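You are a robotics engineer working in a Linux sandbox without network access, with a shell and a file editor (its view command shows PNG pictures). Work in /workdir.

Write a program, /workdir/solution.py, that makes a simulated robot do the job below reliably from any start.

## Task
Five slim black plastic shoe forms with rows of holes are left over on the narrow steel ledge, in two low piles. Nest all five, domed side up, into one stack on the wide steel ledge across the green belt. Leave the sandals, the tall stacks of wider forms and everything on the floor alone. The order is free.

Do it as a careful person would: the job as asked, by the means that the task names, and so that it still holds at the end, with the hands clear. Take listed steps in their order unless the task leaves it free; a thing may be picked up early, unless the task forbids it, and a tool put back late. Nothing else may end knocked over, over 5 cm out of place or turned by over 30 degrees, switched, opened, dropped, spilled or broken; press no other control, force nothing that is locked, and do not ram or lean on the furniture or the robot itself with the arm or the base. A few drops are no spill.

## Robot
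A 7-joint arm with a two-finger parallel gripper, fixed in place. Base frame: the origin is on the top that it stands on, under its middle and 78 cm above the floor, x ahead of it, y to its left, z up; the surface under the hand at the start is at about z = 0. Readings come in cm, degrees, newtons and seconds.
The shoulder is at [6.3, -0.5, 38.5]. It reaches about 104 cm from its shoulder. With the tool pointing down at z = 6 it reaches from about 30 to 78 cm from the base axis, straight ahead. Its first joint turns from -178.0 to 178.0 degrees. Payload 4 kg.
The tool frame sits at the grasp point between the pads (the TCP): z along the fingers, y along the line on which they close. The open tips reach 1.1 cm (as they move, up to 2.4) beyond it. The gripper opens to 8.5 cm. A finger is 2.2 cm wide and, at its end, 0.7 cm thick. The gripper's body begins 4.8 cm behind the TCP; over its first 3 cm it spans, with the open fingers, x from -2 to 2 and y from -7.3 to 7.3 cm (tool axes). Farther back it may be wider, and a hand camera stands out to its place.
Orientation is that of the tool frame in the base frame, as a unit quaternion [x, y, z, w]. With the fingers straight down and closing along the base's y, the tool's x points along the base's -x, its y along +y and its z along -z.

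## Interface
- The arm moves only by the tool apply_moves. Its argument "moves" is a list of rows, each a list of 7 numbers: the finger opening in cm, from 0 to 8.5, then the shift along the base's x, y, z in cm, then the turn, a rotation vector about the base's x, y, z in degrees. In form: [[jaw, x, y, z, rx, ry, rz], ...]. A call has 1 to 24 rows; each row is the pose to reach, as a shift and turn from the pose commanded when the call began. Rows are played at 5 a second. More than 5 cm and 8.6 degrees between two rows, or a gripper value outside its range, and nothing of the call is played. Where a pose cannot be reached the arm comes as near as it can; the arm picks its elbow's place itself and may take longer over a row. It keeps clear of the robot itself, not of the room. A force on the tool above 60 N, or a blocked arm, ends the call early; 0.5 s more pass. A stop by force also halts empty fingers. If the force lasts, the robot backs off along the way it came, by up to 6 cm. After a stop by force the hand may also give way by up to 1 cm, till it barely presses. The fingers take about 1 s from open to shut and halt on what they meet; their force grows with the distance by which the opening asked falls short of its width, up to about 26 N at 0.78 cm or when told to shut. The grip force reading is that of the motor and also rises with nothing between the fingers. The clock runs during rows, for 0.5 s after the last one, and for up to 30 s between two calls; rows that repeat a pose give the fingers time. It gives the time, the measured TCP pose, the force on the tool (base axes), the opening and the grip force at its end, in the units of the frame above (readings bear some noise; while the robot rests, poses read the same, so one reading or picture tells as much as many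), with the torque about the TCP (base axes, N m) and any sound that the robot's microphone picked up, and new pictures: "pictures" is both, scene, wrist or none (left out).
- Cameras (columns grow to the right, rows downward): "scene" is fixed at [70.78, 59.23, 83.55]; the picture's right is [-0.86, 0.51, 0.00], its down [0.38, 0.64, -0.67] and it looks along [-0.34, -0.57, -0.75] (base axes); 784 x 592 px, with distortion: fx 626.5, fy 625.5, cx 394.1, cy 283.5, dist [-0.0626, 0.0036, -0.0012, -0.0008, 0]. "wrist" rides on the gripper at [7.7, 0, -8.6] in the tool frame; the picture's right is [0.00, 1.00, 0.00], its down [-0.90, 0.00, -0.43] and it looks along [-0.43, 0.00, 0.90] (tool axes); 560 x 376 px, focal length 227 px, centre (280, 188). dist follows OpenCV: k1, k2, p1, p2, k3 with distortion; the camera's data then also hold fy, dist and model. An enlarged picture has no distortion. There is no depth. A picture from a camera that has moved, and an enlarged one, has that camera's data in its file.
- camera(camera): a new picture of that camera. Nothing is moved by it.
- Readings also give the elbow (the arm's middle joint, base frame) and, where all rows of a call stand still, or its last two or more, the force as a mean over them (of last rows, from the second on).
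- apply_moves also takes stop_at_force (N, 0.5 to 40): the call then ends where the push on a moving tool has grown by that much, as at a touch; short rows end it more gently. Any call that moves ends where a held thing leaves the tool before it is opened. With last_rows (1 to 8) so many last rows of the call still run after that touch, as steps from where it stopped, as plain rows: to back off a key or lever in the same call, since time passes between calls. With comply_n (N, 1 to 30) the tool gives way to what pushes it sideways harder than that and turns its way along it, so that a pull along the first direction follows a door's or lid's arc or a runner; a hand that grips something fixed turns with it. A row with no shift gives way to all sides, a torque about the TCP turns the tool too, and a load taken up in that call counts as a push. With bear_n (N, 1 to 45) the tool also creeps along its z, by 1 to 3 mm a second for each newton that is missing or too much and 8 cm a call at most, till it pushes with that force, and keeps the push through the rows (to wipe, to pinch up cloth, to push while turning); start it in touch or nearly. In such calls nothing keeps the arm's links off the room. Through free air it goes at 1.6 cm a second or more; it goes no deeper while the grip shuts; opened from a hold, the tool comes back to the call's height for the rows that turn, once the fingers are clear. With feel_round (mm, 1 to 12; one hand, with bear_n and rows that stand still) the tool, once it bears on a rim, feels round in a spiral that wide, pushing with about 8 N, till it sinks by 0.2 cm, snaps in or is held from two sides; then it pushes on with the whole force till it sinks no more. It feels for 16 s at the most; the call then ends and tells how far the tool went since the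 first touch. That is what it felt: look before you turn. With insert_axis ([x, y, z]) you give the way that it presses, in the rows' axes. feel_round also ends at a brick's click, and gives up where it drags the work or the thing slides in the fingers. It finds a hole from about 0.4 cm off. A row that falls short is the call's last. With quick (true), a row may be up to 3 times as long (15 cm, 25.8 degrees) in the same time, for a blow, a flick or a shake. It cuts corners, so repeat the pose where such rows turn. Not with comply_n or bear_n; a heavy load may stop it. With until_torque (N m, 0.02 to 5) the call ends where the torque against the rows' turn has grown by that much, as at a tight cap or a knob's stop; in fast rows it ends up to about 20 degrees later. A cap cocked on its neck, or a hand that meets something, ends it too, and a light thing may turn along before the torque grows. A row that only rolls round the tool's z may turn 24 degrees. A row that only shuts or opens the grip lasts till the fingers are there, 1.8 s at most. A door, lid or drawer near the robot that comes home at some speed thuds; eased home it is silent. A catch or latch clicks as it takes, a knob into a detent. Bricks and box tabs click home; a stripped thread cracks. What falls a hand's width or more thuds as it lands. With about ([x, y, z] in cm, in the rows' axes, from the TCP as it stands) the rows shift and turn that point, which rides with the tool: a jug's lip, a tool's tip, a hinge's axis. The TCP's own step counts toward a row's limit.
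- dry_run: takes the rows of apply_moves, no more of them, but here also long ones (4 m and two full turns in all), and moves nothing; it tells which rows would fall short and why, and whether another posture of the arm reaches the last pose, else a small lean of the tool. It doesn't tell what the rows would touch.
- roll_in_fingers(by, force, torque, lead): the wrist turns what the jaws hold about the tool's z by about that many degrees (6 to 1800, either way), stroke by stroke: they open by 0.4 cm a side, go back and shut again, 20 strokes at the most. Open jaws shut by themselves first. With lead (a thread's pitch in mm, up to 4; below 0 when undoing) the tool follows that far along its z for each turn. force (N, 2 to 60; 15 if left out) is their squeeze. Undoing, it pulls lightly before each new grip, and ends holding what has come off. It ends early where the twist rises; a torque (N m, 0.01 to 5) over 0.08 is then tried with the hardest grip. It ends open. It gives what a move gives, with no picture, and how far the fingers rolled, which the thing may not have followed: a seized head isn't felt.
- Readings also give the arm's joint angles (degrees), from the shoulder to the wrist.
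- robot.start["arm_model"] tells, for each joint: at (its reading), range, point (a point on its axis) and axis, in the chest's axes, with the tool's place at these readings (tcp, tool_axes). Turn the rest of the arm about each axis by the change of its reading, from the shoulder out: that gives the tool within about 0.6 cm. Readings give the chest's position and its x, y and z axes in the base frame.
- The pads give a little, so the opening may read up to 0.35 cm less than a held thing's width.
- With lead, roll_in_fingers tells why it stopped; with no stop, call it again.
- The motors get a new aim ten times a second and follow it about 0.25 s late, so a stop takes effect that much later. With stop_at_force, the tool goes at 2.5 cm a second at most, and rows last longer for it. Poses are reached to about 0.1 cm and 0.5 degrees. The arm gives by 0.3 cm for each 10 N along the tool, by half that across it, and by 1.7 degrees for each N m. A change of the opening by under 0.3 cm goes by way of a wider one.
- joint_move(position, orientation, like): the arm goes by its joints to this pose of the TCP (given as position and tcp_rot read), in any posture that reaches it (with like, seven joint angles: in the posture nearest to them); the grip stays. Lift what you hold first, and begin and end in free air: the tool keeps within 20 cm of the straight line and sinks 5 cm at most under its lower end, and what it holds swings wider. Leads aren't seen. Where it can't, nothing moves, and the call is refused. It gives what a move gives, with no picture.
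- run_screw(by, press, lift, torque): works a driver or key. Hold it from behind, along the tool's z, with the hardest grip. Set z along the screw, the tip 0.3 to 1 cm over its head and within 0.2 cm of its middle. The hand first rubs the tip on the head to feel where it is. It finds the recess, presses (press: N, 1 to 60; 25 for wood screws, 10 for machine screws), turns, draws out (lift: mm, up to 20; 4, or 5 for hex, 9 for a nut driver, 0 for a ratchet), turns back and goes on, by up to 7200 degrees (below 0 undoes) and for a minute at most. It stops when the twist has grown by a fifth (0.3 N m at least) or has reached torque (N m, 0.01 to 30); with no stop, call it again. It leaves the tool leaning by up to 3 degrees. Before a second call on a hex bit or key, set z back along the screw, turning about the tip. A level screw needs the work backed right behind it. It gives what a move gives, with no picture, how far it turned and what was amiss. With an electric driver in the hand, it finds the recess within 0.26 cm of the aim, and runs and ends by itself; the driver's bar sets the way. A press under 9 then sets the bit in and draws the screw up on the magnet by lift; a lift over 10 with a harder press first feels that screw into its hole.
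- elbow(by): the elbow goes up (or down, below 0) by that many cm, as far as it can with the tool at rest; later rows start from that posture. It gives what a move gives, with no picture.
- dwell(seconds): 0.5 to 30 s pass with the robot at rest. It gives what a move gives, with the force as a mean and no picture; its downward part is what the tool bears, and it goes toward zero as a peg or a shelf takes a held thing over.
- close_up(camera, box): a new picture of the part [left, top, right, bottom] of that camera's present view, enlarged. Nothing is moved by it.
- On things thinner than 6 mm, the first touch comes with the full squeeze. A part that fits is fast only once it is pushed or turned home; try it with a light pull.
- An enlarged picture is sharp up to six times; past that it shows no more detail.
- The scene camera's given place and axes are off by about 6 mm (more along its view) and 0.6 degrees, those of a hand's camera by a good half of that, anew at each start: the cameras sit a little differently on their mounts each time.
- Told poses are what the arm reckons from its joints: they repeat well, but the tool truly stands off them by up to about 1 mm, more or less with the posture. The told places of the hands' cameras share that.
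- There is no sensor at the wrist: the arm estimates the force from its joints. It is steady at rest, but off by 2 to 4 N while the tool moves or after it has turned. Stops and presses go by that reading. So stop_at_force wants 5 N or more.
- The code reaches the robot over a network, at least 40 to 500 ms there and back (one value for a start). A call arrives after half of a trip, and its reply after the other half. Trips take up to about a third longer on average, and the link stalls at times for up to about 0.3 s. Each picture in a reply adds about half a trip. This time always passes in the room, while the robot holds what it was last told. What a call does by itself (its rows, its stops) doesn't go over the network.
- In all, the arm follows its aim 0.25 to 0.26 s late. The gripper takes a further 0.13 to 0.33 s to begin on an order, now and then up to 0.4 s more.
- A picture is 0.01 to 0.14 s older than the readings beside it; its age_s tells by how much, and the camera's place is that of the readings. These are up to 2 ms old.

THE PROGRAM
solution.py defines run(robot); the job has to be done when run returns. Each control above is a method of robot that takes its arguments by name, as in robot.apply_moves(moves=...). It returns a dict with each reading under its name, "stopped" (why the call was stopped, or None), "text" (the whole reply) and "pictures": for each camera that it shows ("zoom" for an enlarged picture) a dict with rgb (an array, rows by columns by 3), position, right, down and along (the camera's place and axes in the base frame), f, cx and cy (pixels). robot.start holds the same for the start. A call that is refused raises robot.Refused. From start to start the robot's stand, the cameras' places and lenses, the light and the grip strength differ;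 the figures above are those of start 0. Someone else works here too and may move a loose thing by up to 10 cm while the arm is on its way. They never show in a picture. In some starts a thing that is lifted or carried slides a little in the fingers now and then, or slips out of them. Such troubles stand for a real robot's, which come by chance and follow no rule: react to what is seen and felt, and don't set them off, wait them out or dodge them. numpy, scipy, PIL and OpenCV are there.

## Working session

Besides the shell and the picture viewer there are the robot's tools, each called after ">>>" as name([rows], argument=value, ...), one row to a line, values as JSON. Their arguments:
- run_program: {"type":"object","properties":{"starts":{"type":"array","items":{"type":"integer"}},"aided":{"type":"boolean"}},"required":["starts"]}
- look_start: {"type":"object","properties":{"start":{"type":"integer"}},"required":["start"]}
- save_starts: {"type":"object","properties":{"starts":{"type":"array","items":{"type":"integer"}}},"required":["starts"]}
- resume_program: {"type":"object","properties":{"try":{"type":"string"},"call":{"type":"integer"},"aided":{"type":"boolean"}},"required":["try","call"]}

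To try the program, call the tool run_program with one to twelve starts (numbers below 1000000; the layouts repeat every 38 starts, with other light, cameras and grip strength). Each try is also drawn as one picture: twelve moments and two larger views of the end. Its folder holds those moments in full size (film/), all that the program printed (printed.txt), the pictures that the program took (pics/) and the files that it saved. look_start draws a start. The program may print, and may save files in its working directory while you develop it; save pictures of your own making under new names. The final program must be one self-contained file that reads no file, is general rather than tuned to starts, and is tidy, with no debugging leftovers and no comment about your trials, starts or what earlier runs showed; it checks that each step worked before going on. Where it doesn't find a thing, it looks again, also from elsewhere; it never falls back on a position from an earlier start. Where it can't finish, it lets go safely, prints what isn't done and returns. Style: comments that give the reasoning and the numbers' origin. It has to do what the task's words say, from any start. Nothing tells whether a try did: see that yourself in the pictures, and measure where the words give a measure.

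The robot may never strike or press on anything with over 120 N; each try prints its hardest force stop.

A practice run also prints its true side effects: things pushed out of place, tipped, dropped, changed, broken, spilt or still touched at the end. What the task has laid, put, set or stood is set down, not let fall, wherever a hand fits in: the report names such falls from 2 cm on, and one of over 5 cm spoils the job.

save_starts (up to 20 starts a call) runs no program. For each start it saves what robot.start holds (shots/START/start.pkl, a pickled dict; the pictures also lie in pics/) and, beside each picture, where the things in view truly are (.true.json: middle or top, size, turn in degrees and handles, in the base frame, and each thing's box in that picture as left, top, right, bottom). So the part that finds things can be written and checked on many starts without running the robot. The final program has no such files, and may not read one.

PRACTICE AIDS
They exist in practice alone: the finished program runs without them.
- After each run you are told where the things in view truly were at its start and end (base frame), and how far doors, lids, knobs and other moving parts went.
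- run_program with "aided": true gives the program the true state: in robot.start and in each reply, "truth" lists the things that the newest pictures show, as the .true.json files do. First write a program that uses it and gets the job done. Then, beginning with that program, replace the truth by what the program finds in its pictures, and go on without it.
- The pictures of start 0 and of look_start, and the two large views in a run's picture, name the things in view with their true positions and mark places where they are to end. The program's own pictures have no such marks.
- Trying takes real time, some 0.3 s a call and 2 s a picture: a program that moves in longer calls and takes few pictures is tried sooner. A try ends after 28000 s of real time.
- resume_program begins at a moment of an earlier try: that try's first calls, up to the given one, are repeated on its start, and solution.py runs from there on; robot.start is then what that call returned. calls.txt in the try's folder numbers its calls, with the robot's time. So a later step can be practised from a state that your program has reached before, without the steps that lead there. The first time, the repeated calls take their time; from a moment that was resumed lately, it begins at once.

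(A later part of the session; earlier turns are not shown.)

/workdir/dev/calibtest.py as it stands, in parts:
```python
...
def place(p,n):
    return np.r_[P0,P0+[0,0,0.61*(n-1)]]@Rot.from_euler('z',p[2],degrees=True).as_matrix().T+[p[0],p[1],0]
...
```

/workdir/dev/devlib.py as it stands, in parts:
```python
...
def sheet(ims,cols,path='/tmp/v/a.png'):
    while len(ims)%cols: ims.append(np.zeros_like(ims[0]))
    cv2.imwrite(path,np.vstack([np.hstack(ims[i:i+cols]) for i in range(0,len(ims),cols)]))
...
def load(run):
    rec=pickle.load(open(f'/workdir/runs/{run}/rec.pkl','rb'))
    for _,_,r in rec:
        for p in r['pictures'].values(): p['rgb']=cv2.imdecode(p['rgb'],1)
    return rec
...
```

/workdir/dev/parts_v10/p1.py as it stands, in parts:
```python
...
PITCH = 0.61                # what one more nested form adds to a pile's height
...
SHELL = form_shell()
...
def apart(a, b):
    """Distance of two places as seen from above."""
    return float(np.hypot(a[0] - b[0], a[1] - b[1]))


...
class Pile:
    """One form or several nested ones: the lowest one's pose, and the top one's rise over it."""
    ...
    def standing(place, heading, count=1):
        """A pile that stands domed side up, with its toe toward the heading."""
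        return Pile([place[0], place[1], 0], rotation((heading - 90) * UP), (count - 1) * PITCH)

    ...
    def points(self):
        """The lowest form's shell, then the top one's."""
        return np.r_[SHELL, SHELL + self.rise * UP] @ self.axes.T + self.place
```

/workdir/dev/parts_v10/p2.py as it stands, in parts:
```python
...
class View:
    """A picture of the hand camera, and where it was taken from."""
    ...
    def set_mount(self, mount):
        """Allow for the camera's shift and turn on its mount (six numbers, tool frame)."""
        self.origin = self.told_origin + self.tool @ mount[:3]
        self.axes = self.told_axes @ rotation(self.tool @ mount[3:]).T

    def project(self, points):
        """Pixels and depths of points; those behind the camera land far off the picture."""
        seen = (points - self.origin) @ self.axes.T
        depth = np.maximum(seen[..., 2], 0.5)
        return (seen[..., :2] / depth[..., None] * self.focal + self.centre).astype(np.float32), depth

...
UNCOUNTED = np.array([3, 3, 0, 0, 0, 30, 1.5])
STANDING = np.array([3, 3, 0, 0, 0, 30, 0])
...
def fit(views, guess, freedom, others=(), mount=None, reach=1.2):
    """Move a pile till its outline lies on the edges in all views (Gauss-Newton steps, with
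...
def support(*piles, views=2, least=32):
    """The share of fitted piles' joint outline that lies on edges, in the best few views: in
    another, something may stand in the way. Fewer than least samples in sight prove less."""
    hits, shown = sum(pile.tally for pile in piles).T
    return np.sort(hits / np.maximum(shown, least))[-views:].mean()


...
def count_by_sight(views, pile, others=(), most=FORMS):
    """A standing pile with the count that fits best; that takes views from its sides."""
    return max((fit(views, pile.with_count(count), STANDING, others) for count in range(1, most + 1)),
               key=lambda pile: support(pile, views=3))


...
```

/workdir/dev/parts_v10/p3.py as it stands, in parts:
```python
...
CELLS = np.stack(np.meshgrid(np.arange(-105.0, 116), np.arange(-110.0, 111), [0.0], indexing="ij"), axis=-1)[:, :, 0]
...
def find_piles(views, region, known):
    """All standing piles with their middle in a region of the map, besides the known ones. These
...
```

View /workdir/runs/030_start115/film.png

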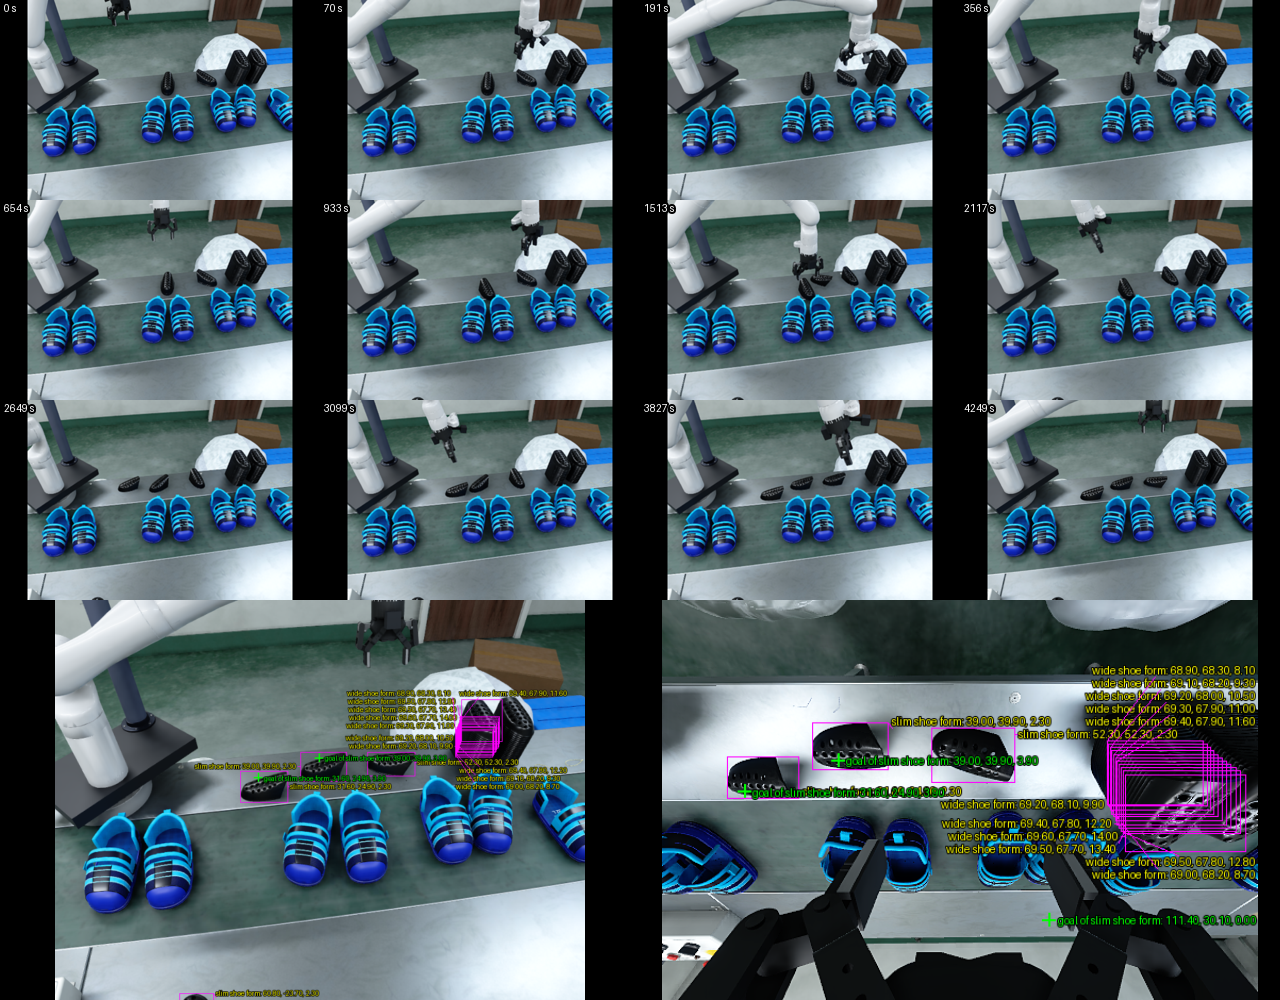

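View /workdir/runs/030_start116/film.png

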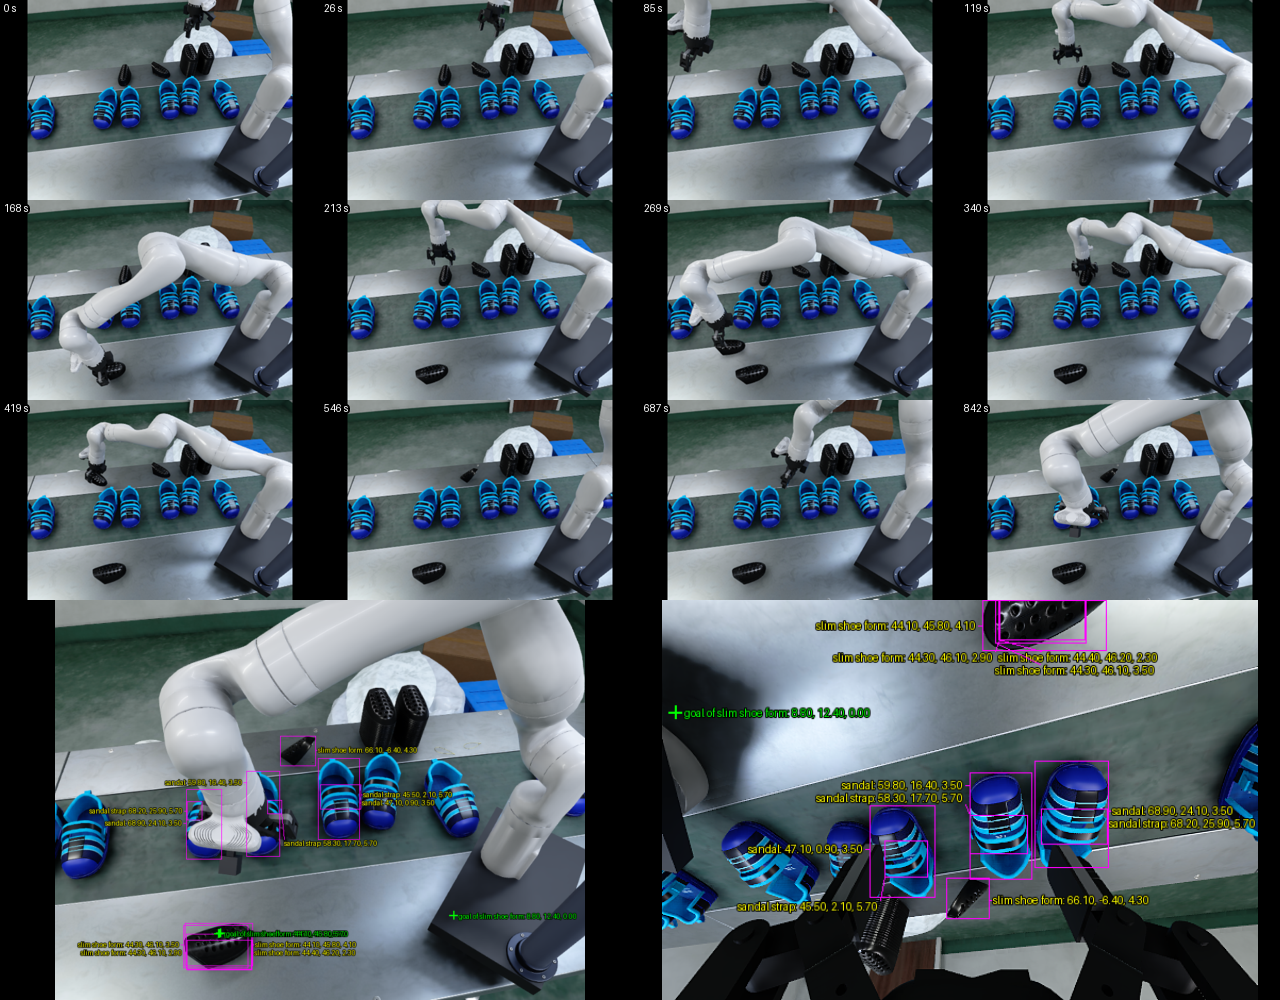

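```bash
cd /workdir; ls runs/030_start115/pics | grep png | head -30 | tr '\n' ' '; head -30 runs/030_start115/calls.txt | tr '\n' ';'; echo; ls runs/030_start116/pics | grep png | tail -50 | tr '\n' ' '; cat dev/devlib.py | head -70; cat dev/pv.py
```

```text
000_scene.png 000_wrist.png 001_wrist.png 003_wrist.png 004_wrist.png 006_wrist.png 007_wrist.png 011_wrist.png 012_wrist.png 014_wrist.png 017_wrist.png 018_wrist.png 020_wrist.png 021_wrist.png 029_wrist.png 032_wrist.png 033_wrist.png 034_wrist.png 036_wrist.png 044_wrist.png 046_wrist.png 048_wrist.png 049_wrist.png 050_wrist.png 052_wrist.png 053_wrist.png 054_wrist.png 055_wrist.png 057_wrist.png 058_wrist.png 1 5.1 s apply_moves;2 8.4 s apply_moves;3 11.7 s apply_moves;4 15.1 s apply_moves;5 18.4 s apply_moves;6 25.5 s apply_moves;7 27.4 s apply_moves;8 31.7 s apply_moves;9 36.0 s apply_moves;10 70.1 s apply_moves;11 72.3 s apply_moves;12 76.4 s apply_moves;13 80.5 s apply_moves;14 114.1 s apply_moves;15 116.7 s apply_moves;16 117.8 s apply_moves;17 120.5 s apply_moves;18 121.7 s apply_moves;19 124.1 s apply_moves;20 125.2 s apply_moves;21 130.8 s apply_moves;22 133.0 s apply_moves;23 137.3 s apply_moves;24 141.6 s apply_moves;25 169.8 s apply_moves;26 172.5 s apply_moves;27 173.5 s apply_moves;28 176.5 s apply_moves;29 177.7 s apply_moves;30 180.1 s apply_moves;
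212_wrist.png 213_wrist.png 214_wrist.png 215_wrist.png 222_wrist.png 223_wrist.png 224_wrist.png 225_wrist.png 226_wrist.png 227_wrist.png 229_wrist.png 230_wrist.png 231_wrist.png 232_wrist.png 233_wrist.png 234_wrist.png 235_wrist.png 238_wrist.png 239_wrist.png 240_wrist.png 243_wrist.png 244_wrist.png 245_wrist.png 247_wrist.png 248_wrist.png 249_wrist.png 252_wrist.png 253_wrist.png 254_wrist.png 256_wrist.png 257_wrist.png 259_wrist.png 261_wrist.png 262_wrist.png 263_wrist.png 266_wrist.png 267_wrist.png 268_wrist.png 270_wrist.png 271_wrist.png 272_wrist.png 275_wrist.png 276_wrist.png 277_wrist.png 279_wrist.png 280_wrist.png 281_wrist.png 284_wrist.png 285_wrist.png 286_wrist.png import pickle,time
for n in ('p1','p2','p3'):
    try: exec(open(f'/workdir/dev/parts/{n}.py').read())
    except FileNotFoundError: pass
np.set_printoptions(precision=2,suppress=True,linewidth=170)
def draw(view,piles,scale=1,gamma=0.6):
    im=(255*(view.rgb[...,::-1]/255.)**gamma).astype(np.uint8).copy()
    im[view.clear==0]=(im[view.clear==0]*0.7+[60,0,0]).astype('u1')
    im=cv2.resize(im,None,fx=scale,fy=scale,interpolation=cv2.INTER_CUBIC)
    for p in piles:
        h=cv2.convexHull(view.project(p.points())[0]); cv2.polylines(im,[np.int32(((h+.5)*scale-.5)*16)],True,(0,0,255),1,cv2.LINE_AA,4)
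    return im
def sheet(ims,cols,path='/tmp/v/a.png'):
    while len(ims)%cols: ims.append(np.zeros_like(ims[0]))
    cv2.imwrite(path,np.vstack([np.hstack(ims[i:i+cols]) for i in range(0,len(ims),cols)]))
def slim(r): return [t for t in r['truth'] if t['name'].startswith('slim')]
def err(p,r):
    T=[t for t in slim(r) if apart(t['centre'],p.place)<5]
    if not T: return 'none'
    c=np.mean([t['centre'] for t in T],0); d=p.axes.T@(p.place-c)
    return 'dx %.2f dy %.2f dyaw %.1f n %.2f sup %.2f'%(d[0],d[1],wrap(p.heading-90-T[0]['yaw']),p.rise/PITCH+1,support(p))
def drawmap(b,piles=(),ways=(),pts=(),k=3):
    im=np.zeros(RADIUS.shape+(3,),'u1')+30
    im[b.top>0]=(170,170,170); im[b.wide>0]=(210,210,210); im[b.belt>0]=(90,130,90); im[~b.seen]//=2
    im[b.busy]=(0,200,230); im[b.sandals]=(255,120,0); im[b.tall]=(0,0,160)
    for p in piles: im[footprint(p)]=(0,0,0)
    im=cv2.resize(im,None,fx=k,fy=k,interpolation=cv2.INTER_NEAREST)
    px=lambda q:(int((q[1]+110.5)*k),int((q[0]+105.5)*k))
    for w in ways:
        for q in w: cv2.circle(im,px(q),1,(0,255,0) if q[2]<LOW+.1 else (255,0,255),-1)
    for q in pts: cv2.circle(im,px(q),4,(0,0,255),-1)
    return im[::-1,::-1][:135*k,15*k:-15*k].copy()
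def load(run):
    rec=pickle.load(open(f'/workdir/runs/{run}/rec.pkl','rb'))
    for _,_,r in rec:
        for p in r['pictures'].values(): p['rgb']=cv2.imdecode(p['rgb'],1)
    return rec
def truepiles(r):
    T=sorted(slim(r),key=lambda t:t['centre'][2]); G=[]
    for t in T:
        for g in G:
            if apart(g[0]['centre'],t['centre'])<3: g.append(t); break
        else: G.append([t])
    return G
"""pv.py RUN call... : crop wrist pictures round the point X Y"""
import sys; sys.path.insert(0,'/workdir/dev')
from devlib import *
rec=pickle.load(open(f'/workdir/runs/{sys.argv[1]}/rec.pkl','rb')); x,y=map(float,sys.argv[2].split(',')); ims=[]
for c in map(int,sys.argv[3:]):
    r=dict(rec[c-1][2]); r['pictures']={k:dict(p,rgb=cv2.imdecode(p['rgb'],1)) for k,p in r['pictures'].items()}
    v=View(r,np.zeros(6)); px,d=v.project(np.array([x,y,2.])); h=int(14*v.focal/d)
    im=(255*(v.rgb[...,::-1]/255.)**0.55).astype('u1')
    ims.append(cv2.resize(cv2.getRectSubPix(im,(2*h,2*h),(float(px[0]),float(px[1]))),(400,400),interpolation=cv2.INTER_CUBIC))
sheet(ims,3)
```

```bash
cd /workdir; cat >> dev/devlib.py <<'EOF'
import json,glob
from PIL import Image
def pics(run):
    """Replies rebuilt from a run's saved wrist pictures."""
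    out=[]
    for f in sorted(glob.glob(f'/workdir/runs/{run}/pics/*_wrist.json'),key=lambda f:int(f.split('/')[-1].split('_')[0])):
        p=json.load(open(f)); p['rgb']=np.array(Image.open(f[:-4]+'png').convert('RGB'))
        r,d,a=(np.array(p[k]) for k in ('right','down','along')); s,c=np.sin(np.radians(25.5)),np.cos(np.radians(25.5))
        T=np.c_[-c*d-s*a,r,-s*d+c*a]; q=Rotation.from_matrix(T)
        out.append(dict(pictures={'wrist':p},tcp_rot=q.as_quat(),position=np.array(p['position'])-q.as_matrix()@[7.7,0,-8.6],name=f.split('/')[-1][:3]))
    return out
def crop(v,place,piles=(),half=14,size=400,gamma=0.55):
    px,d=v.project(np.array([place[0],place[1],2.])); h=int(half*v.focal/d); k=size/(2*h)
    im=(255*(v.rgb[...,::-1]/255.)**gamma).astype('u1')
    im=cv2.resize(cv2.getRectSubPix(im,(2*h,2*h),(float(px[0]),float(px[1]))),(size,size),interpolation=cv2.INTER_CUBIC)
    for p in piles:
        o=cv2.convexHull(v.project(p.points())[0]); cv2.polylines(im,[np.int32((((o-px+h-0.5)+.5)*k-.5)*16)],True,(0,0,255),1,cv2.LINE_AA,4)
    return im
EOF
mkdir -p /tmp/v; cat > dev/t13.py <<'EOF'
import sys; sys.path.insert(0,'dev')
from devlib import *
R=pics('030_start115')
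for r in R[:16]: print(r['name'],r['position'].round(1))
V=[View(r,np.zeros(6)) for r in R[6:12]]
A=Pile.standing((56.6,57.3),2,2); B=Pile.standing((42.6,40.55),-57,3)
ims=[]
for vs in (V[:3],V[3:]):
  for P in (A,B):
    p=fit(vs,P,STANDING); print(p.place,p.heading,p.tally.tolist(),support(p))
ims=[crop(v,A.place,[],half=11) for v in V[:3]]+[crop(v,B.place,[],half=11) for v in V[3:]]
sheet(ims,3)
EOF
python3 dev/t13.py
```

```text
000 [ 8.2 45.2 25.8]
001 [38.1 38.2 47.9]
003 [65.8 27.8 47.9]
004 [55.9 -0.  47.9]
006 [ 65.8 -28.   47.9]
007 [ 38.1 -38.3  47.9]
011 [50.7 32.8 22. ]
012 [43.  40.3 23. ]
014 [34.6 47.6 21.9]
017 [62.7 47.5 21.9]
018 [56.8 57.2 23.1]
020 [46.5 62.  21.9]
021 [42.6 40.4 11.3]
029 [42.7 40.2 12. ]
032 [50.6 33.3 21.9]
033 [42.9 40.7 23. ]
[56.24 56.9   0.  ] 7.199066446595705 [[36, 74], [22, 51], [31, 60]] 0.5015765765765766
[42.61 40.36  0.  ] -54.878597077779744 [[33, 80], [46, 80], [32, 80]] 0.49374999999999997
[56.8  57.18  0.  ] 3.4214286209879865 [[38, 80], [40, 80], [24, 80]] 0.4875
[43.03 40.56  0.  ] -54.72064284721165 [[37, 70], [27, 32], [8, 61]] 0.6861607142857142
```

View /tmp/v/a.png

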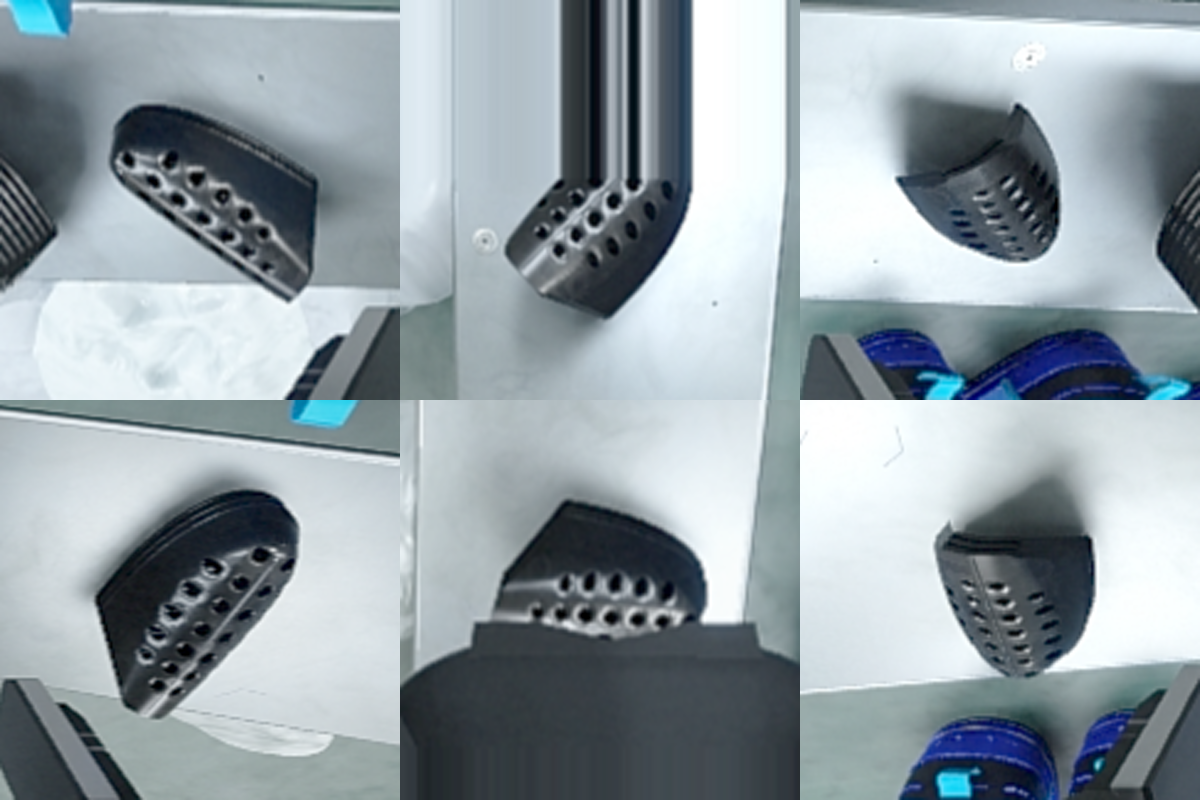

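```bash
cd /workdir; cat > dev/t13.py <<'EOF'
import sys; sys.path.insert(0,'dev')
from devlib import *
R=pics('030_start115')
A=Pile.standing((56.6,57.3),2,2); B=Pile.standing((42.6,40.55),-57,3)
for sl,P in ((slice(6,9),B),(slice(9,12),A)):
    views=[View(r,np.zeros(6)) for r in R[sl]]
    region=(np.linalg.norm(CELLS[...,:2]-P.place[:2],axis=-1)<18)
    G=find_piles(views[::-1],region,[])
    for g in G:
        print('guess',g.place,g.heading,g.rise/PITCH+1,support(g))
        mount=np.zeros(6)
        for v in views: v.set_mount(mount)
        p=count_by_sight(views,g); print('  count',p.count,p.tally.tolist())
        p=fit(views,p,UNCOUNTED,mount=mount); print('  free',p.place,p.heading,p.rise/PITCH+1,mount,p.tally.tolist())
        p=count_by_sight(views,p); print('  count',p.count,p.tally.tolist())
        p=fit(views,p,STANDING,mount=mount,reach=0.6); print('  last',p.place,p.heading,mount,p.tally.tolist(),support(p,views=3))
        for v in views: v.set_mount(np.zeros(6))
    mount=np.zeros(6); p=P
    for k in range(3):
        p=fit(views,p,STANDING,mount=mount,reach=1.2); print('  true count',p.place,p.heading,mount,p.tally.tolist(),support(p,views=3))
EOF
python3 dev/t13.py; grep -h "mount" runs/0*/log.txt | sed 's/.*mount//' | sort -u | python3 -c "
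import sys,numpy as np
M=np.array([[float(x) for x in l.strip(' []\n').split()] for l in sys.stdin]); M=M[abs(M).sum(1)>0]; print(len(M),M.std(0).round(2),abs(M).max(0).round(2))"
```

```text
guess [42.98 40.72  0.  ] -56.925468002916915 2.2908879532878315 0.975
  count 2 [[30, 80], [52, 80], [29, 80]]
  free [42.58 40.56  0.  ] -56.88824781651705 2.3845098628644417 [ 0.18 -0.27 -0.24  0.12  0.15  0.1 ] [[78, 80], [78, 80], [79, 80]]
  count 2 [[66, 80], [78, 80], [77, 80]]
  last [42.6  40.57  0.  ] -56.87540601749713 [ 0.09 -0.27 -0.01  0.12  0.24  0.09] [[76, 80], [78, 80], [79, 80]] 0.9708333333333332
  true count [42.56 40.54  0.  ] -56.94014976789886 [ 0.32 -0.26 -0.65  0.12  0.04  0.09] [[76, 80], [78, 80], [80, 80]] 0.975
  true count [42.56 40.54  0.  ] -56.941250544159054 [ 0.32 -0.26 -0.65  0.12  0.04  0.09] [[76, 80], [78, 80], [80, 80]] 0.975
  true count [42.56 40.54  0.  ] -56.942544359450366 [ 0.32 -0.26 -0.65  0.12  0.04  0.09] [[76, 80], [78, 80], [80, 80]] 0.975
guess [56.9  57.42  0.  ] 1.7942077921365633 1.5177129807522256 0.9875
  count 1 [[18, 80], [48, 80], [41, 80]]
  free [56.57 57.34  0.  ] 1.846754463726664 1.7793827524370749 [ 0.24 -0.25 -0.51  0.08  0.14  0.07] [[79, 80], [80, 80], [80, 80]]
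  count 2 [[79, 80], [80, 80], [78, 80]]
  last [56.55 57.33  0.  ] 1.9637529528432303 [ 0.3  -0.26 -0.7   0.07  0.1   0.09] [[79, 80], [80, 80], [80, 80]] 0.9958333333333332
  true count [56.55 57.33  0.  ] 1.9573682880840562 [ 0.3  -0.26 -0.7   0.07  0.1   0.09] [[79, 80], [80, 80], [80, 80]] 0.9958333333333332
  true count [56.55 57.33  0.  ] 1.9624923837903594 [ 0.3  -0.26 -0.7   0.07  0.09  0.09] [[79, 80], [80, 80], [80, 80]] 0.9958333333333332
  true count [56.55 57.33  0.  ] 1.958030951807414 [ 0.3  -0.26 -0.7   0.07  0.1   0.09] [[79, 80], [80, 80], [80, 80]] 0.9958333333333332
88 [0.17 0.15 0.37 0.12 0.1  0.05] [0.49 0.36 0.83 0.32 0.28 0.14]
```

```bash
cd /workdir; cat > dev/t14.py <<'EOF'
import sys; sys.path.insert(0,'dev')
from devlib import *
from scipy.spatial import ConvexHull
H=ConvexHull(SHELL)
for com in ([0,-0.5,2.2],[0,-0.8,2.4],[0,0,2.3]):
    com=np.array(com); out=set()
    for s,e in zip(H.simplices,H.equations):
        n=e[:3]; d=-(n@com+e[3]); foot=com+d*n; A=SHELL[s]
        w=np.linalg.lstsq(np.r_[A.T,[[1,1,1]]],np.r_[foot,1],rcond=None)[0]
        if w.min()>-0.02: out.add((round(np.degrees(np.arccos(-n[2]))),round(np.degrees(np.arcsin(-n[1]))),round(abs(np.degrees(np.arcsin(n[0])))),round(d,1)))
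    print(com,'(tilt, toe up, roll, height)',sorted(out))
R=pics('030_start116'); P=np.array([66.1,-6.4,2])
V=[(r['name'],View(r,np.zeros(6))) for r in R if int(r['name'])>195 and apart(r['position'],P)<16 and 20<r['position'][2]<25]
print([n for n,v in V]); sheet([crop(v,P,half=10,size=330) for n,v in V[:3]],3)
EOF
python3 dev/t14.py
```

```text
[ 0.  -0.5  2.2] (tilt, toe up, roll, height) [(0, 0, 0, np.float64(2.2)), (58, 58, 0, np.float64(3.6)), (167, -11, 5, np.float64(1.4)), (167, -11, 6, np.float64(1.4))]
[ 0.  -0.8  2.4] (tilt, toe up, roll, height) [(0, 0, 0, np.float64(2.4)), (58, 58, 0, np.float64(3.5)), (167, -11, 5, np.float64(1.3))]
[0.  0.  2.3] (tilt, toe up, roll, height) [(0, 0, 0, np.float64(2.3)), (58, 58, 0, np.float64(4.1)), (78, 53, 34, np.float64(5.2)), (167, -11, 6, np.float64(1.2))]
['212', '213', '214', '233', '238', '239', '243', '244', '245', '256', '262', '263', '268']
```

View /tmp/v/a.png

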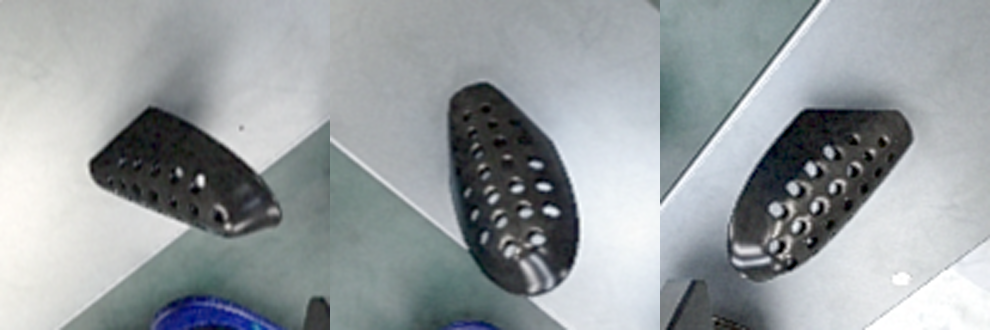

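```bash
cd /workdir; ls dev dev/parts; wc -l dev/parts/*.py; cat dev/build.sh; cat dev/parts/p1.py dev/parts/p2.py
```

```text
dev:
M.npy
build.sh
calibtest.py
devlib.py
drops.py
e1.py
e2.py
e3.py
e4.py
e5.py
e6.py
explib.py
final_v8.py
fitshape.py
fitshape2.py
fitshape3.py
fitshape4.py
jl.py
lg.py
lh.py
lib2.py
mkodd.py
mkstate.py
nests.py
odd
parts
parts_v1
parts_v10
parts_v2
parts_v3
parts_v4
parts_v5
parts_v6
parts_v7
parts_v8
parts_v9
pv.py
replay.py
res.py
shape.npy
shape3.npy
t1.py
t10.py
t11.py
t12.py
t13.py
t14.py
t2.py
t3.py
t4.py
t5.py
t6.py
t7.py
t8.py
t9.py

dev/parts:
devtail.py
m0.py
p1.py
p2.py
p3.py
p4.py
p5.py
x1.py
x2.py
x3.py
x4.py
x5.py
   42 dev/parts/devtail.py
   42 dev/parts/m0.py
  135 dev/parts/p1.py
  262 dev/parts/p2.py
  275 dev/parts/p3.py
  142 dev/parts/p4.py
  568 dev/parts/p5.py
   19 dev/parts/x1.py
    9 dev/parts/x2.py
   22 dev/parts/x3.py
   16 dev/parts/x4.py
   26 dev/parts/x5.py
 1558 total
#!/bin/bash
cd /workdir/dev/parts
cat p1.py p2.py p3.py p4.py p5.py > /workdir/solution.py
[ "$1" = final ] || cat $2 devtail.py >> /workdir/solution.py
python3 -c "import ast;ast.parse(open('/workdir/solution.py').read())"; wc -l /workdir/solution.py
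"""Nest the five slim shoe forms into one stack on the wide steel ledge.

The hand camera first maps the belt, the two ledges and what stands on them. Forms are
found, counted and checked by fitting the outline of their known shape to the edges in
the pictures; a touch on the dome confirms each count. They are gripped by the rim and
carried one by one, low and round the sandals, so that one that slips has a short fall
onto flat ground. One that lies askew, hemmed in or on its back is first pinched or
pushed to a bare place, and there turned over if need be.

Lengths are in cm, angles in degrees, forces in N, all in the base frame.
"""
from contextlib import suppress
from itertools import cycle

import cv2
import numpy as np
from scipy import ndimage, sparse
from scipy.sparse.csgraph import dijkstra
from scipy.spatial.transform import Rotation

FORMS = 5

# ---------------------------------------------------------------- the forms

# The form's shape, measured in pictures from all sides. Its frame lies in the plane of the
# rim, with y toward the toe and z toward the dome. Each row is a cross-section: y, half
# width at the rim, height of the dome, and the height at which the wall begins (the rear
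# is open and overhangs).
SECTIONS = [(6.04, 0.34, 0.06, 0), (5.9, 0.89, 0.38, 0), (5.6, 1.45, 1.02, 0),
            (5.2, 1.92, 1.81, 0), (4.8, 2.2, 2.46, 0), (4.0, 2.73, 2.69, 0),
            (3.0, 3.1, 2.96, 0), (2.0, 3.38, 3.14, 0), (0.8, 3.55, 3.41, 0),
            (-0.5, 3.62, 3.61, 0), (-2.0, 3.69, 3.94, 0), (-3.42, 3.5, 4.16, 0),
            (-4.62, 3.38, 4.5, 2.21), (-6.07, 3.26, 4.64, 4.28)]
CURVE = 0.9, 0.36           # a wall runs as x / half width = (1 - (z / height) ** first) ** second
RIDGE_SLOPE = 11            # of the dome's top line, on which a form rests when it lies on its back
PITCH = 0.61                # what one more nested form adds to a pile's height
UP = np.array([0.0, 0.0, 1.0])


def form_shell():
    """Points on a form's outside, closer together where the wall bends into the dome."""
    points = []
    for y, half_width, top, low in SECTIONS:
        for z in low + (top - low) * np.array([0, 0.35, 0.6, 0.78, 0.9, 0.97, 1]):
            x = half_width * max(1 - (z / top) ** CURVE[0], 0) ** CURVE[1]
            points += [(x, y, z), (-x, y, z)]
    return np.array(points)


SHELL = form_shell()


def dome_height(x, y):
    """The height of a form's outside over a place in its own frame."""
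    along, half_widths, tops, _ = np.array(SECTIONS[::-1]).T
    out = (abs(x) / np.interp(y, along, half_widths)).clip(0, 1)
    return np.interp(y, along, tops) * (1 - out ** (1 / CURVE[1])) ** (1 / CURVE[0])


def wrap(angle):
    return (angle + 180.0) % 360.0 - 180.0


def unit(angle):
    """The level unit vector with that bearing."""
    return np.array([np.cos(np.radians(angle)), np.sin(np.radians(angle))])


def bearing(vector):
    return float(np.degrees(np.arctan2(vector[1], vector[0])))


def apart(a, b):
    """Distance of two places as seen from above."""
    return float(np.hypot(a[0] - b[0], a[1] - b[1]))


def rotation(vector):
    return Rotation.from_rotvec(vector, degrees=True).as_matrix()


def rotation_vector(matrix):
    return Rotation.from_matrix(matrix).as_rotvec(degrees=True)


class Pile:
    """One form or several nested ones: the lowest one's pose, and the top one's rise over it."""

    def __init__(self, place, axes, rise=0.0):
        self.place, self.axes, self.rise = np.array(place, float), axes, rise
        self.tally = None       # after a fit, for each view: outline samples on an edge, and in sight

    @staticmethod
    def standing(place, heading, count=1):
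        """A pile that stands domed side up, with its toe toward the heading."""
        return Pile([place[0], place[1], 0], rotation((heading - 90) * UP), (count - 1) * PITCH)

    @property
    def count(self):
        # Rounded up a little, as the belt lies 0.3 cm lower than the ledges.
        return max(1, int(self.rise / PITCH + 1.6))

    def with_count(self, count):
        """The same pile with that many forms."""
        return Pile(self.place, self.axes, (count - 1) * PITCH)

    def shifted(self, shift):
        return Pile(self.place + shift, self.axes, self.rise)

    def offset_from(self, other):
        """The farthest that any of its lowest form's points lies from the other's."""
        return np.linalg.norm(self.points() - other.points(), axis=1)[:len(SHELL)].max()

    @property
    def stands(self):
        """Whether it was taken to stand flat on the bench, as standing() makes it."""
        return self.axes[2, 2] > 0.99999 and self.place[2] == 0

    @property
    def on_back(self):
        return self.axes[2, 2] < -0.5

    @property
    def heading(self):
        return bearing(self.axes[:, 1])

    @property
    def middle(self):
        return self.place + self.axes[:, 2] * (self.rise + SECTIONS[-1][2]) / 2

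    def points(self):
        """The lowest form's shell, then the top one's."""
        return np.r_[SHELL, SHELL + self.rise * UP] @ self.axes.T + self.place


# ---------------------------------------------------------------- seeing

def tool_box(x, y, z):
    """The corners of a box."""
    return [(a, b, c) for a in x for b in y for c in z]


# The open hand as the robot's data sheet gives it (tool frame): its body and two fingers.
OPEN_HAND = [tool_box((-2, 2), (-7.3, 7.3), (-7.8, -4.8))] + [
    tool_box((-1.1, 1.1), (4.25 * side, 5.2 * side), (1.1,))
    + tool_box((-1.5, 1.5), (3.0 * side, 7.3 * side), (-4.8,))
    + tool_box((-1.5, 1.5), (7.0 * side,), (-2.5,)) for side in (-1, 1)]


class View:
    """A picture of the hand camera, and where it was taken from."""

    def __init__(self, reply, mount):
        picture = reply["pictures"]["wrist"]
        self.rgb, self.focal = picture["rgb"], picture["f"]
        self.centre = np.array([picture["cx"], picture["cy"]]) - 0.5
        self.told_origin = np.array(picture["position"])
        self.told_axes = np.array([picture[name] for name in ("right", "down", "along")])
        self.tool = Rotation.from_quat(reply["tcp_rot"]).as_matrix()
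        # Black is dark in every channel, while the belt and the sandals are not.
        self.value = cv2.GaussianBlur(self.rgb.max(axis=2).astype(np.float32), (0, 0), 0.6)
        # The fingers are as black as the forms, so they are masked, with 10 px to spare.
        self.clear = np.zeros(self.value.shape, np.uint8)
        self.clear[3:-3, 3:-3] = 1
        self.set_mount(mount)
        for part in OPEN_HAND:
            hull = cv2.convexHull(self.project(part @ self.tool.T + reply["position"])[0]).round().astype(np.int32)
            cv2.fillConvexPoly(self.clear, hull, 0)
            cv2.polylines(self.clear, [hull], True, 0, thickness=20)

    def set_mount(self, mount):
        """Allow for the camera's shift and turn on its mount (six numbers, tool frame)."""
        self.origin = self.told_origin + self.tool @ mount[:3]
        self.axes = self.told_axes @ rotation(self.tool @ mount[3:]).T

    def project(self, points):
        """Pixels and depths of points; those behind the camera land far off the picture."""
        seen = (points - self.origin) @ self.axes.T
        depth = np.maximum(seen[..., 2], 0.5)
        return (seen[..., :2] / depth[..., None] * self.focal + self.centre).astype(np.float32), depth

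    def covered_by(self, piles, pixels, margin):
        """Which pixels lie inside one of the piles' outlines, these being margin cm wider."""
        covered = np.zeros(pixels.shape[:-1], bool)
        for pile in piles:
            own, depth = self.project(pile.points())
            corners = cv2.convexHull(own)[:, 0]
            normals = outward(np.roll(corners, -1, axis=0) - corners)
            outside = (pixels @ normals.T - (corners * normals).sum(axis=1)).max(axis=-1)
            covered |= outside < margin * self.focal / depth.mean()
        return covered

    def shows(self, pixels):
        return sample(self.clear, pixels, cv2.INTER_NEAREST) > 0

    def outline(self, pile, samples):
        """Even steps round a pile's outline: points, outward normals in the picture, and
        for each point how much it belongs to the top form."""
        points = np.c_[pile.points(), np.repeat([0, 1], len(SHELL))]
        pixels = self.project(points[:, :3])[0]
        ring = cv2.convexHull(pixels, returnPoints=False)[:, 0]
        ring = np.r_[ring, ring[0]]
        run = np.r_[0, np.cumsum(np.linalg.norm(np.diff(pixels[ring], axis=0), axis=1))]
        steps = (np.arange(samples) + 0.5) / samples * run[-1]
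        on = np.stack([np.interp(steps, run, column) for column in points[ring].T], axis=1)
        normals = outward(np.diff(pixels[ring], axis=0)[np.searchsorted(run, steps) - 1])
        # Where the hull bridges the open rear (behind y = -3.3, and well under the dome), there is no edge.
        x, y, z = ((on[:, :3] - pile.place) @ pile.axes).T
        real = (y > -3.3) | (z - on[:, 3] * pile.rise > dome_height(0.95 * x, y) - 1.5)
        return on[real, :3], normals[real], on[real, 3]


def outward(sides):
    """The unit normals of a convex hull's sides."""
    return sides[:, ::-1] * [1, -1] / np.maximum(np.linalg.norm(sides, axis=1, keepdims=True), 1e-6)


def sample(image, pixels, how=cv2.INTER_LINEAR):
    """An image's values at an array of (column, row) places; 0 outside."""
    grid = np.asarray(pixels, np.float32)
    values = cv2.remap(image, grid.reshape(len(grid), -1, 2), None, how)
    return values.reshape(grid.shape[:-1] + image.shape[2:])


def edge_offsets(view, pixels, normals, reach):
    """Along each normal, the offset (px) of the best step from dark to light, and its contrast."""
    steps = np.arange(-np.ceil(reach) - 3, np.ceil(reach) + 3.1, 0.5)
    profile = sample(view.value, pixels[:, None] + steps[:, None] * normals[:, None], cv2.INTER_CUBIC)
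    slope = 2 * np.gradient(profile, axis=1)
    # The steel mirrors dark things as soft blurs; only what is sharper than 2 px counts.
    sharp = slope - ndimage.gaussian_filter1d(slope, 4, axis=1)
    inner = np.roll(profile, 3, axis=1)
    peak = (slope >= np.roll(slope, 1, axis=1)) & (slope >= np.roll(slope, -1, axis=1))
    # Relative to the dark side, so that the light doesn't matter; 15 grey levels keep grain from counting.
    contrast = np.where(peak & (abs(steps) <= reach), sharp / (inner + 15), 0).clip(0)
    top = np.argmax(np.sqrt(contrast) * (1.3 - (steps / reach) ** 2).clip(0), axis=1).clip(1, len(steps) - 2)
    # A parabola through the peak places it between the samples.
    rows = np.arange(len(top))
    before, at, after = (slope[rows, top + k] for k in (-1, 0, 1))
    between = (0.5 * (before - after) / np.minimum(before - 2 * at + after, -1e-6)).clip(-0.5, 0.5)
    return steps[top] + 0.5 * between, contrast[rows, top]


# How far a fit may move each of its numbers (one standard deviation): shift along x, y, z,
# turn about x, y, z, and the rise of the top form.
UNCOUNTED = np.array([3, 3, 0, 0, 0, 30, 1.5])
STANDING = np.array([3, 3, 0, 0, 0, 30, 0])
LYING = np.array([3, 3, 3, 30, 30, 30, 0])
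HELD = np.array([0.7, 0.7, 0.5, 6, 6, 2, 0])
# The camera sits about 0.3 cm and 0.35 degrees off its told place, says the data sheet.
MOUNT_PLAY = np.array([0.3, 0.3, 0.4, 0.35, 0.35, 0.35])
FAINT = 0.04                # least contrast of an edge; the picture's grain stays below it
SURE = 0.78                 # a wrong fit has under 0.7 of its outline on edges
NEAT = 0.9                  # a right one about 0.97, and 0.8 if a pile's top form is 0.8 cm off


def fit(views, guess, freedom, others=(), mount=None, reach=1.2):
    """Move a pile till its outline lies on the edges in all views (Gauss-Newton steps, with
    a search that narrows from reach to 0.25 cm). Black on black shows no edge, so the parts
    that overlap the other piles are left out. A mount that is given is refined in place."""
    pile = Pile(guess.place, guess.axes, guess.rise)
    play = np.r_[freedom, MOUNT_PLAY if mount is not None else np.zeros(6)]
    moved = np.r_[np.zeros(7), mount if mount is not None else np.zeros(6)]
    for within in np.geomspace(reach, 0.25, 8):
        rows, misses, weights, tally = [], [], [], []
        for view in views:
            points, normals, upper = view.outline(pile, 80)
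            pixels, depth = view.project(points)
            size = depth / view.focal
            offsets, contrast = edge_offsets(view, pixels, normals, max(within / size.mean(), 1.5))
            shown = view.shows(pixels) & ~view.covered_by(others, pixels, -0.05)
            # A point's shift along this vector moves its image along the normal.
            slant = (normals * (pixels - view.centre)).sum(axis=1) / view.focal
            across = np.c_[normals, -slant] @ view.axes
            rows.append(np.c_[across, np.radians(np.cross(points - pile.place, across)),
                              upper * (across @ pile.axes[:, 2]), -across @ view.tool,
                              -np.radians(np.cross(points - view.origin, across)) @ view.tool])
            misses.append(offsets * size)
            weights.append(shown * (contrast > FAINT) * np.minimum(contrast / 0.2, 1))
            # A hit is within 0.15 cm, which is how well the shape is known, or within a pixel.
            hits = shown & (contrast > FAINT) & (abs(offsets) < np.maximum(0.15 / size, 1))
            tally.append((hits.sum(), shown.sum()))
        rows, misses = np.concatenate(rows) * play, np.concatenate(misses)
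        # Far misses are mostly other things' edges. Neighbouring samples err together, so
        # each counts as if it were 0.2 cm unsure.
        weights = np.concatenate(weights) / (1 + (3 * misses / within) ** 2) / 0.2 ** 2
        step = play * np.linalg.solve(rows.T * weights @ rows + np.eye(13),
                                      rows.T * weights @ misses - moved / np.maximum(play, 1e-9))
        moved += step
        pile = Pile(pile.place + step[:3], rotation(step[3:6]) @ pile.axes, max(pile.rise + step[6], 0))
        if mount is not None:
            mount += step[7:]
            for view in views:
                view.set_mount(mount)
    pile.tally = np.array(tally)
    return pile


def support(*piles, views=2, least=32):
    """The share of fitted piles' joint outline that lies on edges, in the best few views: in
    another, something may stand in the way. Fewer than least samples in sight prove less."""
    hits, shown = sum(pile.tally for pile in piles).T
    return np.sort(hits / np.maximum(shown, least))[-views:].mean()


def search(views, shapes, radius, keep, others=()):
    """Slide the given piles over the bench, up to radius from where they are, and return the
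    few different ones whose outlines match best, moved to their best places."""
    steps = np.arange(-radius, radius + 0.1, 0.4)
    shifts = np.array([(x, y, 0) for x in steps for y in steps if np.hypot(x, y) <= radius], np.float32)
    scores = np.zeros((len(shapes), len(shifts)))
    for view in views:
        blur = 0.2 * view.focal / view.project(shapes[0].place)[1]      # half a step
        pixels = np.stack(np.meshgrid(*map(np.arange, view.value.shape[::-1])), axis=-1).astype(np.float32)
        usable = view.shows(pixels) & ~view.covered_by(others, pixels, 0.2)
        usable = ndimage.minimum_filter(usable, int(4 * blur) + 1)
        down, right = np.gradient(cv2.GaussianBlur(np.log(view.value + 15), (0, 0), blur))
        slopes = (2 * blur * usable[..., None] * np.stack([right, down], axis=-1)).astype(np.float32)
        for score, shape in zip(scores, shapes):
            points, normals, _ = view.outline(shape, 32)
            lighter = np.einsum("psk,pk->ps", sample(slopes, view.project(points[:, None] + shifts)[0]), normals)
            # Capped, so that a whole faint outline beats a short stretch of a strong edge.
            score += np.sqrt(lighter.clip(0, 0.3)).sum(axis=0)
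    # Guesses within 1.5 cm of each other would end in the same fit.
    found = []
    for k in np.argsort(-scores.max(axis=1)):
        pile = shapes[k].shifted(shifts[np.argmax(scores[k])])
        if len(found) < keep and all(pile.offset_from(other) > 1.5 for other in found):
            found.append(pile)
    return found


def all_headings(place, count):
    """Standing piles at every 10 degrees: the nearest one's ends are off by 0.5 cm at most."""
    return [Pile.standing(place, heading, count) for heading in range(0, 360, 10)]


def all_attitudes(place, rolls, lift=0.0):
    """Single forms with all headings, rolled about their length, and that far over the bench."""
    turns = [rotation([-RIDGE_SLOPE * abs(roll) / 180, 0, 0]) @ rotation([0, roll, 0]) for roll in rolls]
    forms = [Pile(form.place, form.axes @ turn) for form in all_headings(place, 1) for turn in turns]
    return [form.shifted((lift - form.points()[:, 2].min()) * UP) for form in forms]


def find_standing(view, place, radius, count, freedom):
    """The standing pile that fits best within radius of a place."""
    guesses = search([view], all_headings(place, count), radius, keep=5)
    return max((fit([view], guess, freedom) for guess in guesses), key=support)


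def count_by_sight(views, pile, others=(), most=FORMS):
    """A standing pile with the count that fits best; that takes views from its sides."""
    return max((fit(views, pile.with_count(count), STANDING, others) for count in range(1, most + 1)),
               key=lambda pile: support(pile, views=3))


def explain(views, place, known):
    """What best explains the outline at a place where no neat pile stands: a pile that is hard to
    see, a form that leans or lies on its back, or a form that lies askew on a pile. The freer
    a guess, the better it has to fit: each option has a handicap on its support."""
    most = FORMS - sum(pile.count for pile in known)
    # One form alone, in any attitude.
    options = [(0.04, fit(views, fit(views, form, LYING, known, reach=2), LYING, known))
               for form in search(views, all_attitudes(place, range(-135, 181, 45)), 7, 5, known)]
    for guess in search(views, all_headings(place, 2), 8, 3, known):
        pile = count_by_sight(views, guess, known, most)
        options.append((0, pile))
        if most == 1:
            continue
        # A form on that pile: hanging off either side, or level but 1 cm ahead or behind. The two hide
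        # each other, so they are fitted in turn.
        level = pile.with_count(1).shifted((pile.rise / 2 + 0.5) * UP)
        tops = search(views, all_attitudes(pile.place, (-35, 0, 35), 0.5), 10, 4, known + [pile])
        for form in tops + [level.shifted(ahead * pile.axes[:, 1]) for ahead in (-1, 1)]:
            base = pile.with_count(max(pile.count - 1, 1))
            form = fit(views, form, LYING, known + [base], reach=2)
            base = count_by_sight(views, base, known + [form], most - 1)
            form = fit(views, form, LYING, known + [base])
            options.append((0.06, fit(views, base, STANDING, known + [form], reach=0.5), form))
    # Nothing sinks into the bench or floats higher than a sandal, and no pile is there twice.
    options = [(handicap, piles) for handicap, *piles in options
               if -0.8 < piles[-1].points()[:, 2].min() < 6 and support(*piles) > SURE
               and all(apart(pile.middle, other.middle) > 2 for pile in piles for other in known)]
    if not options:
        return []
    *below, form = max(options, key=lambda option: support(*option[1], views=3) - option[0])[1]
    level = max(round(form.place[2] / PITCH), 0)      # how many forms fit under it
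    # A form in line with the pile under it is nested; the open rear leaves it some play toward the toe.
    if below and form.offset_from(below[0].shifted(level * PITCH * UP)) < 0.8:
        return [below[0].with_count(max(level + 1, below[0].count))]
    # A level form stands on the bench or tops a pile. On the step between belt and ledge it tilts
    # by up to 5 degrees, and is gripped all the same.
    if form.axes[2, 2] > np.cos(np.radians(5.5)) and (level == 0 or not below):
        form = Pile.standing(form.place, form.heading, form.count + level)
    return below + [form]
```

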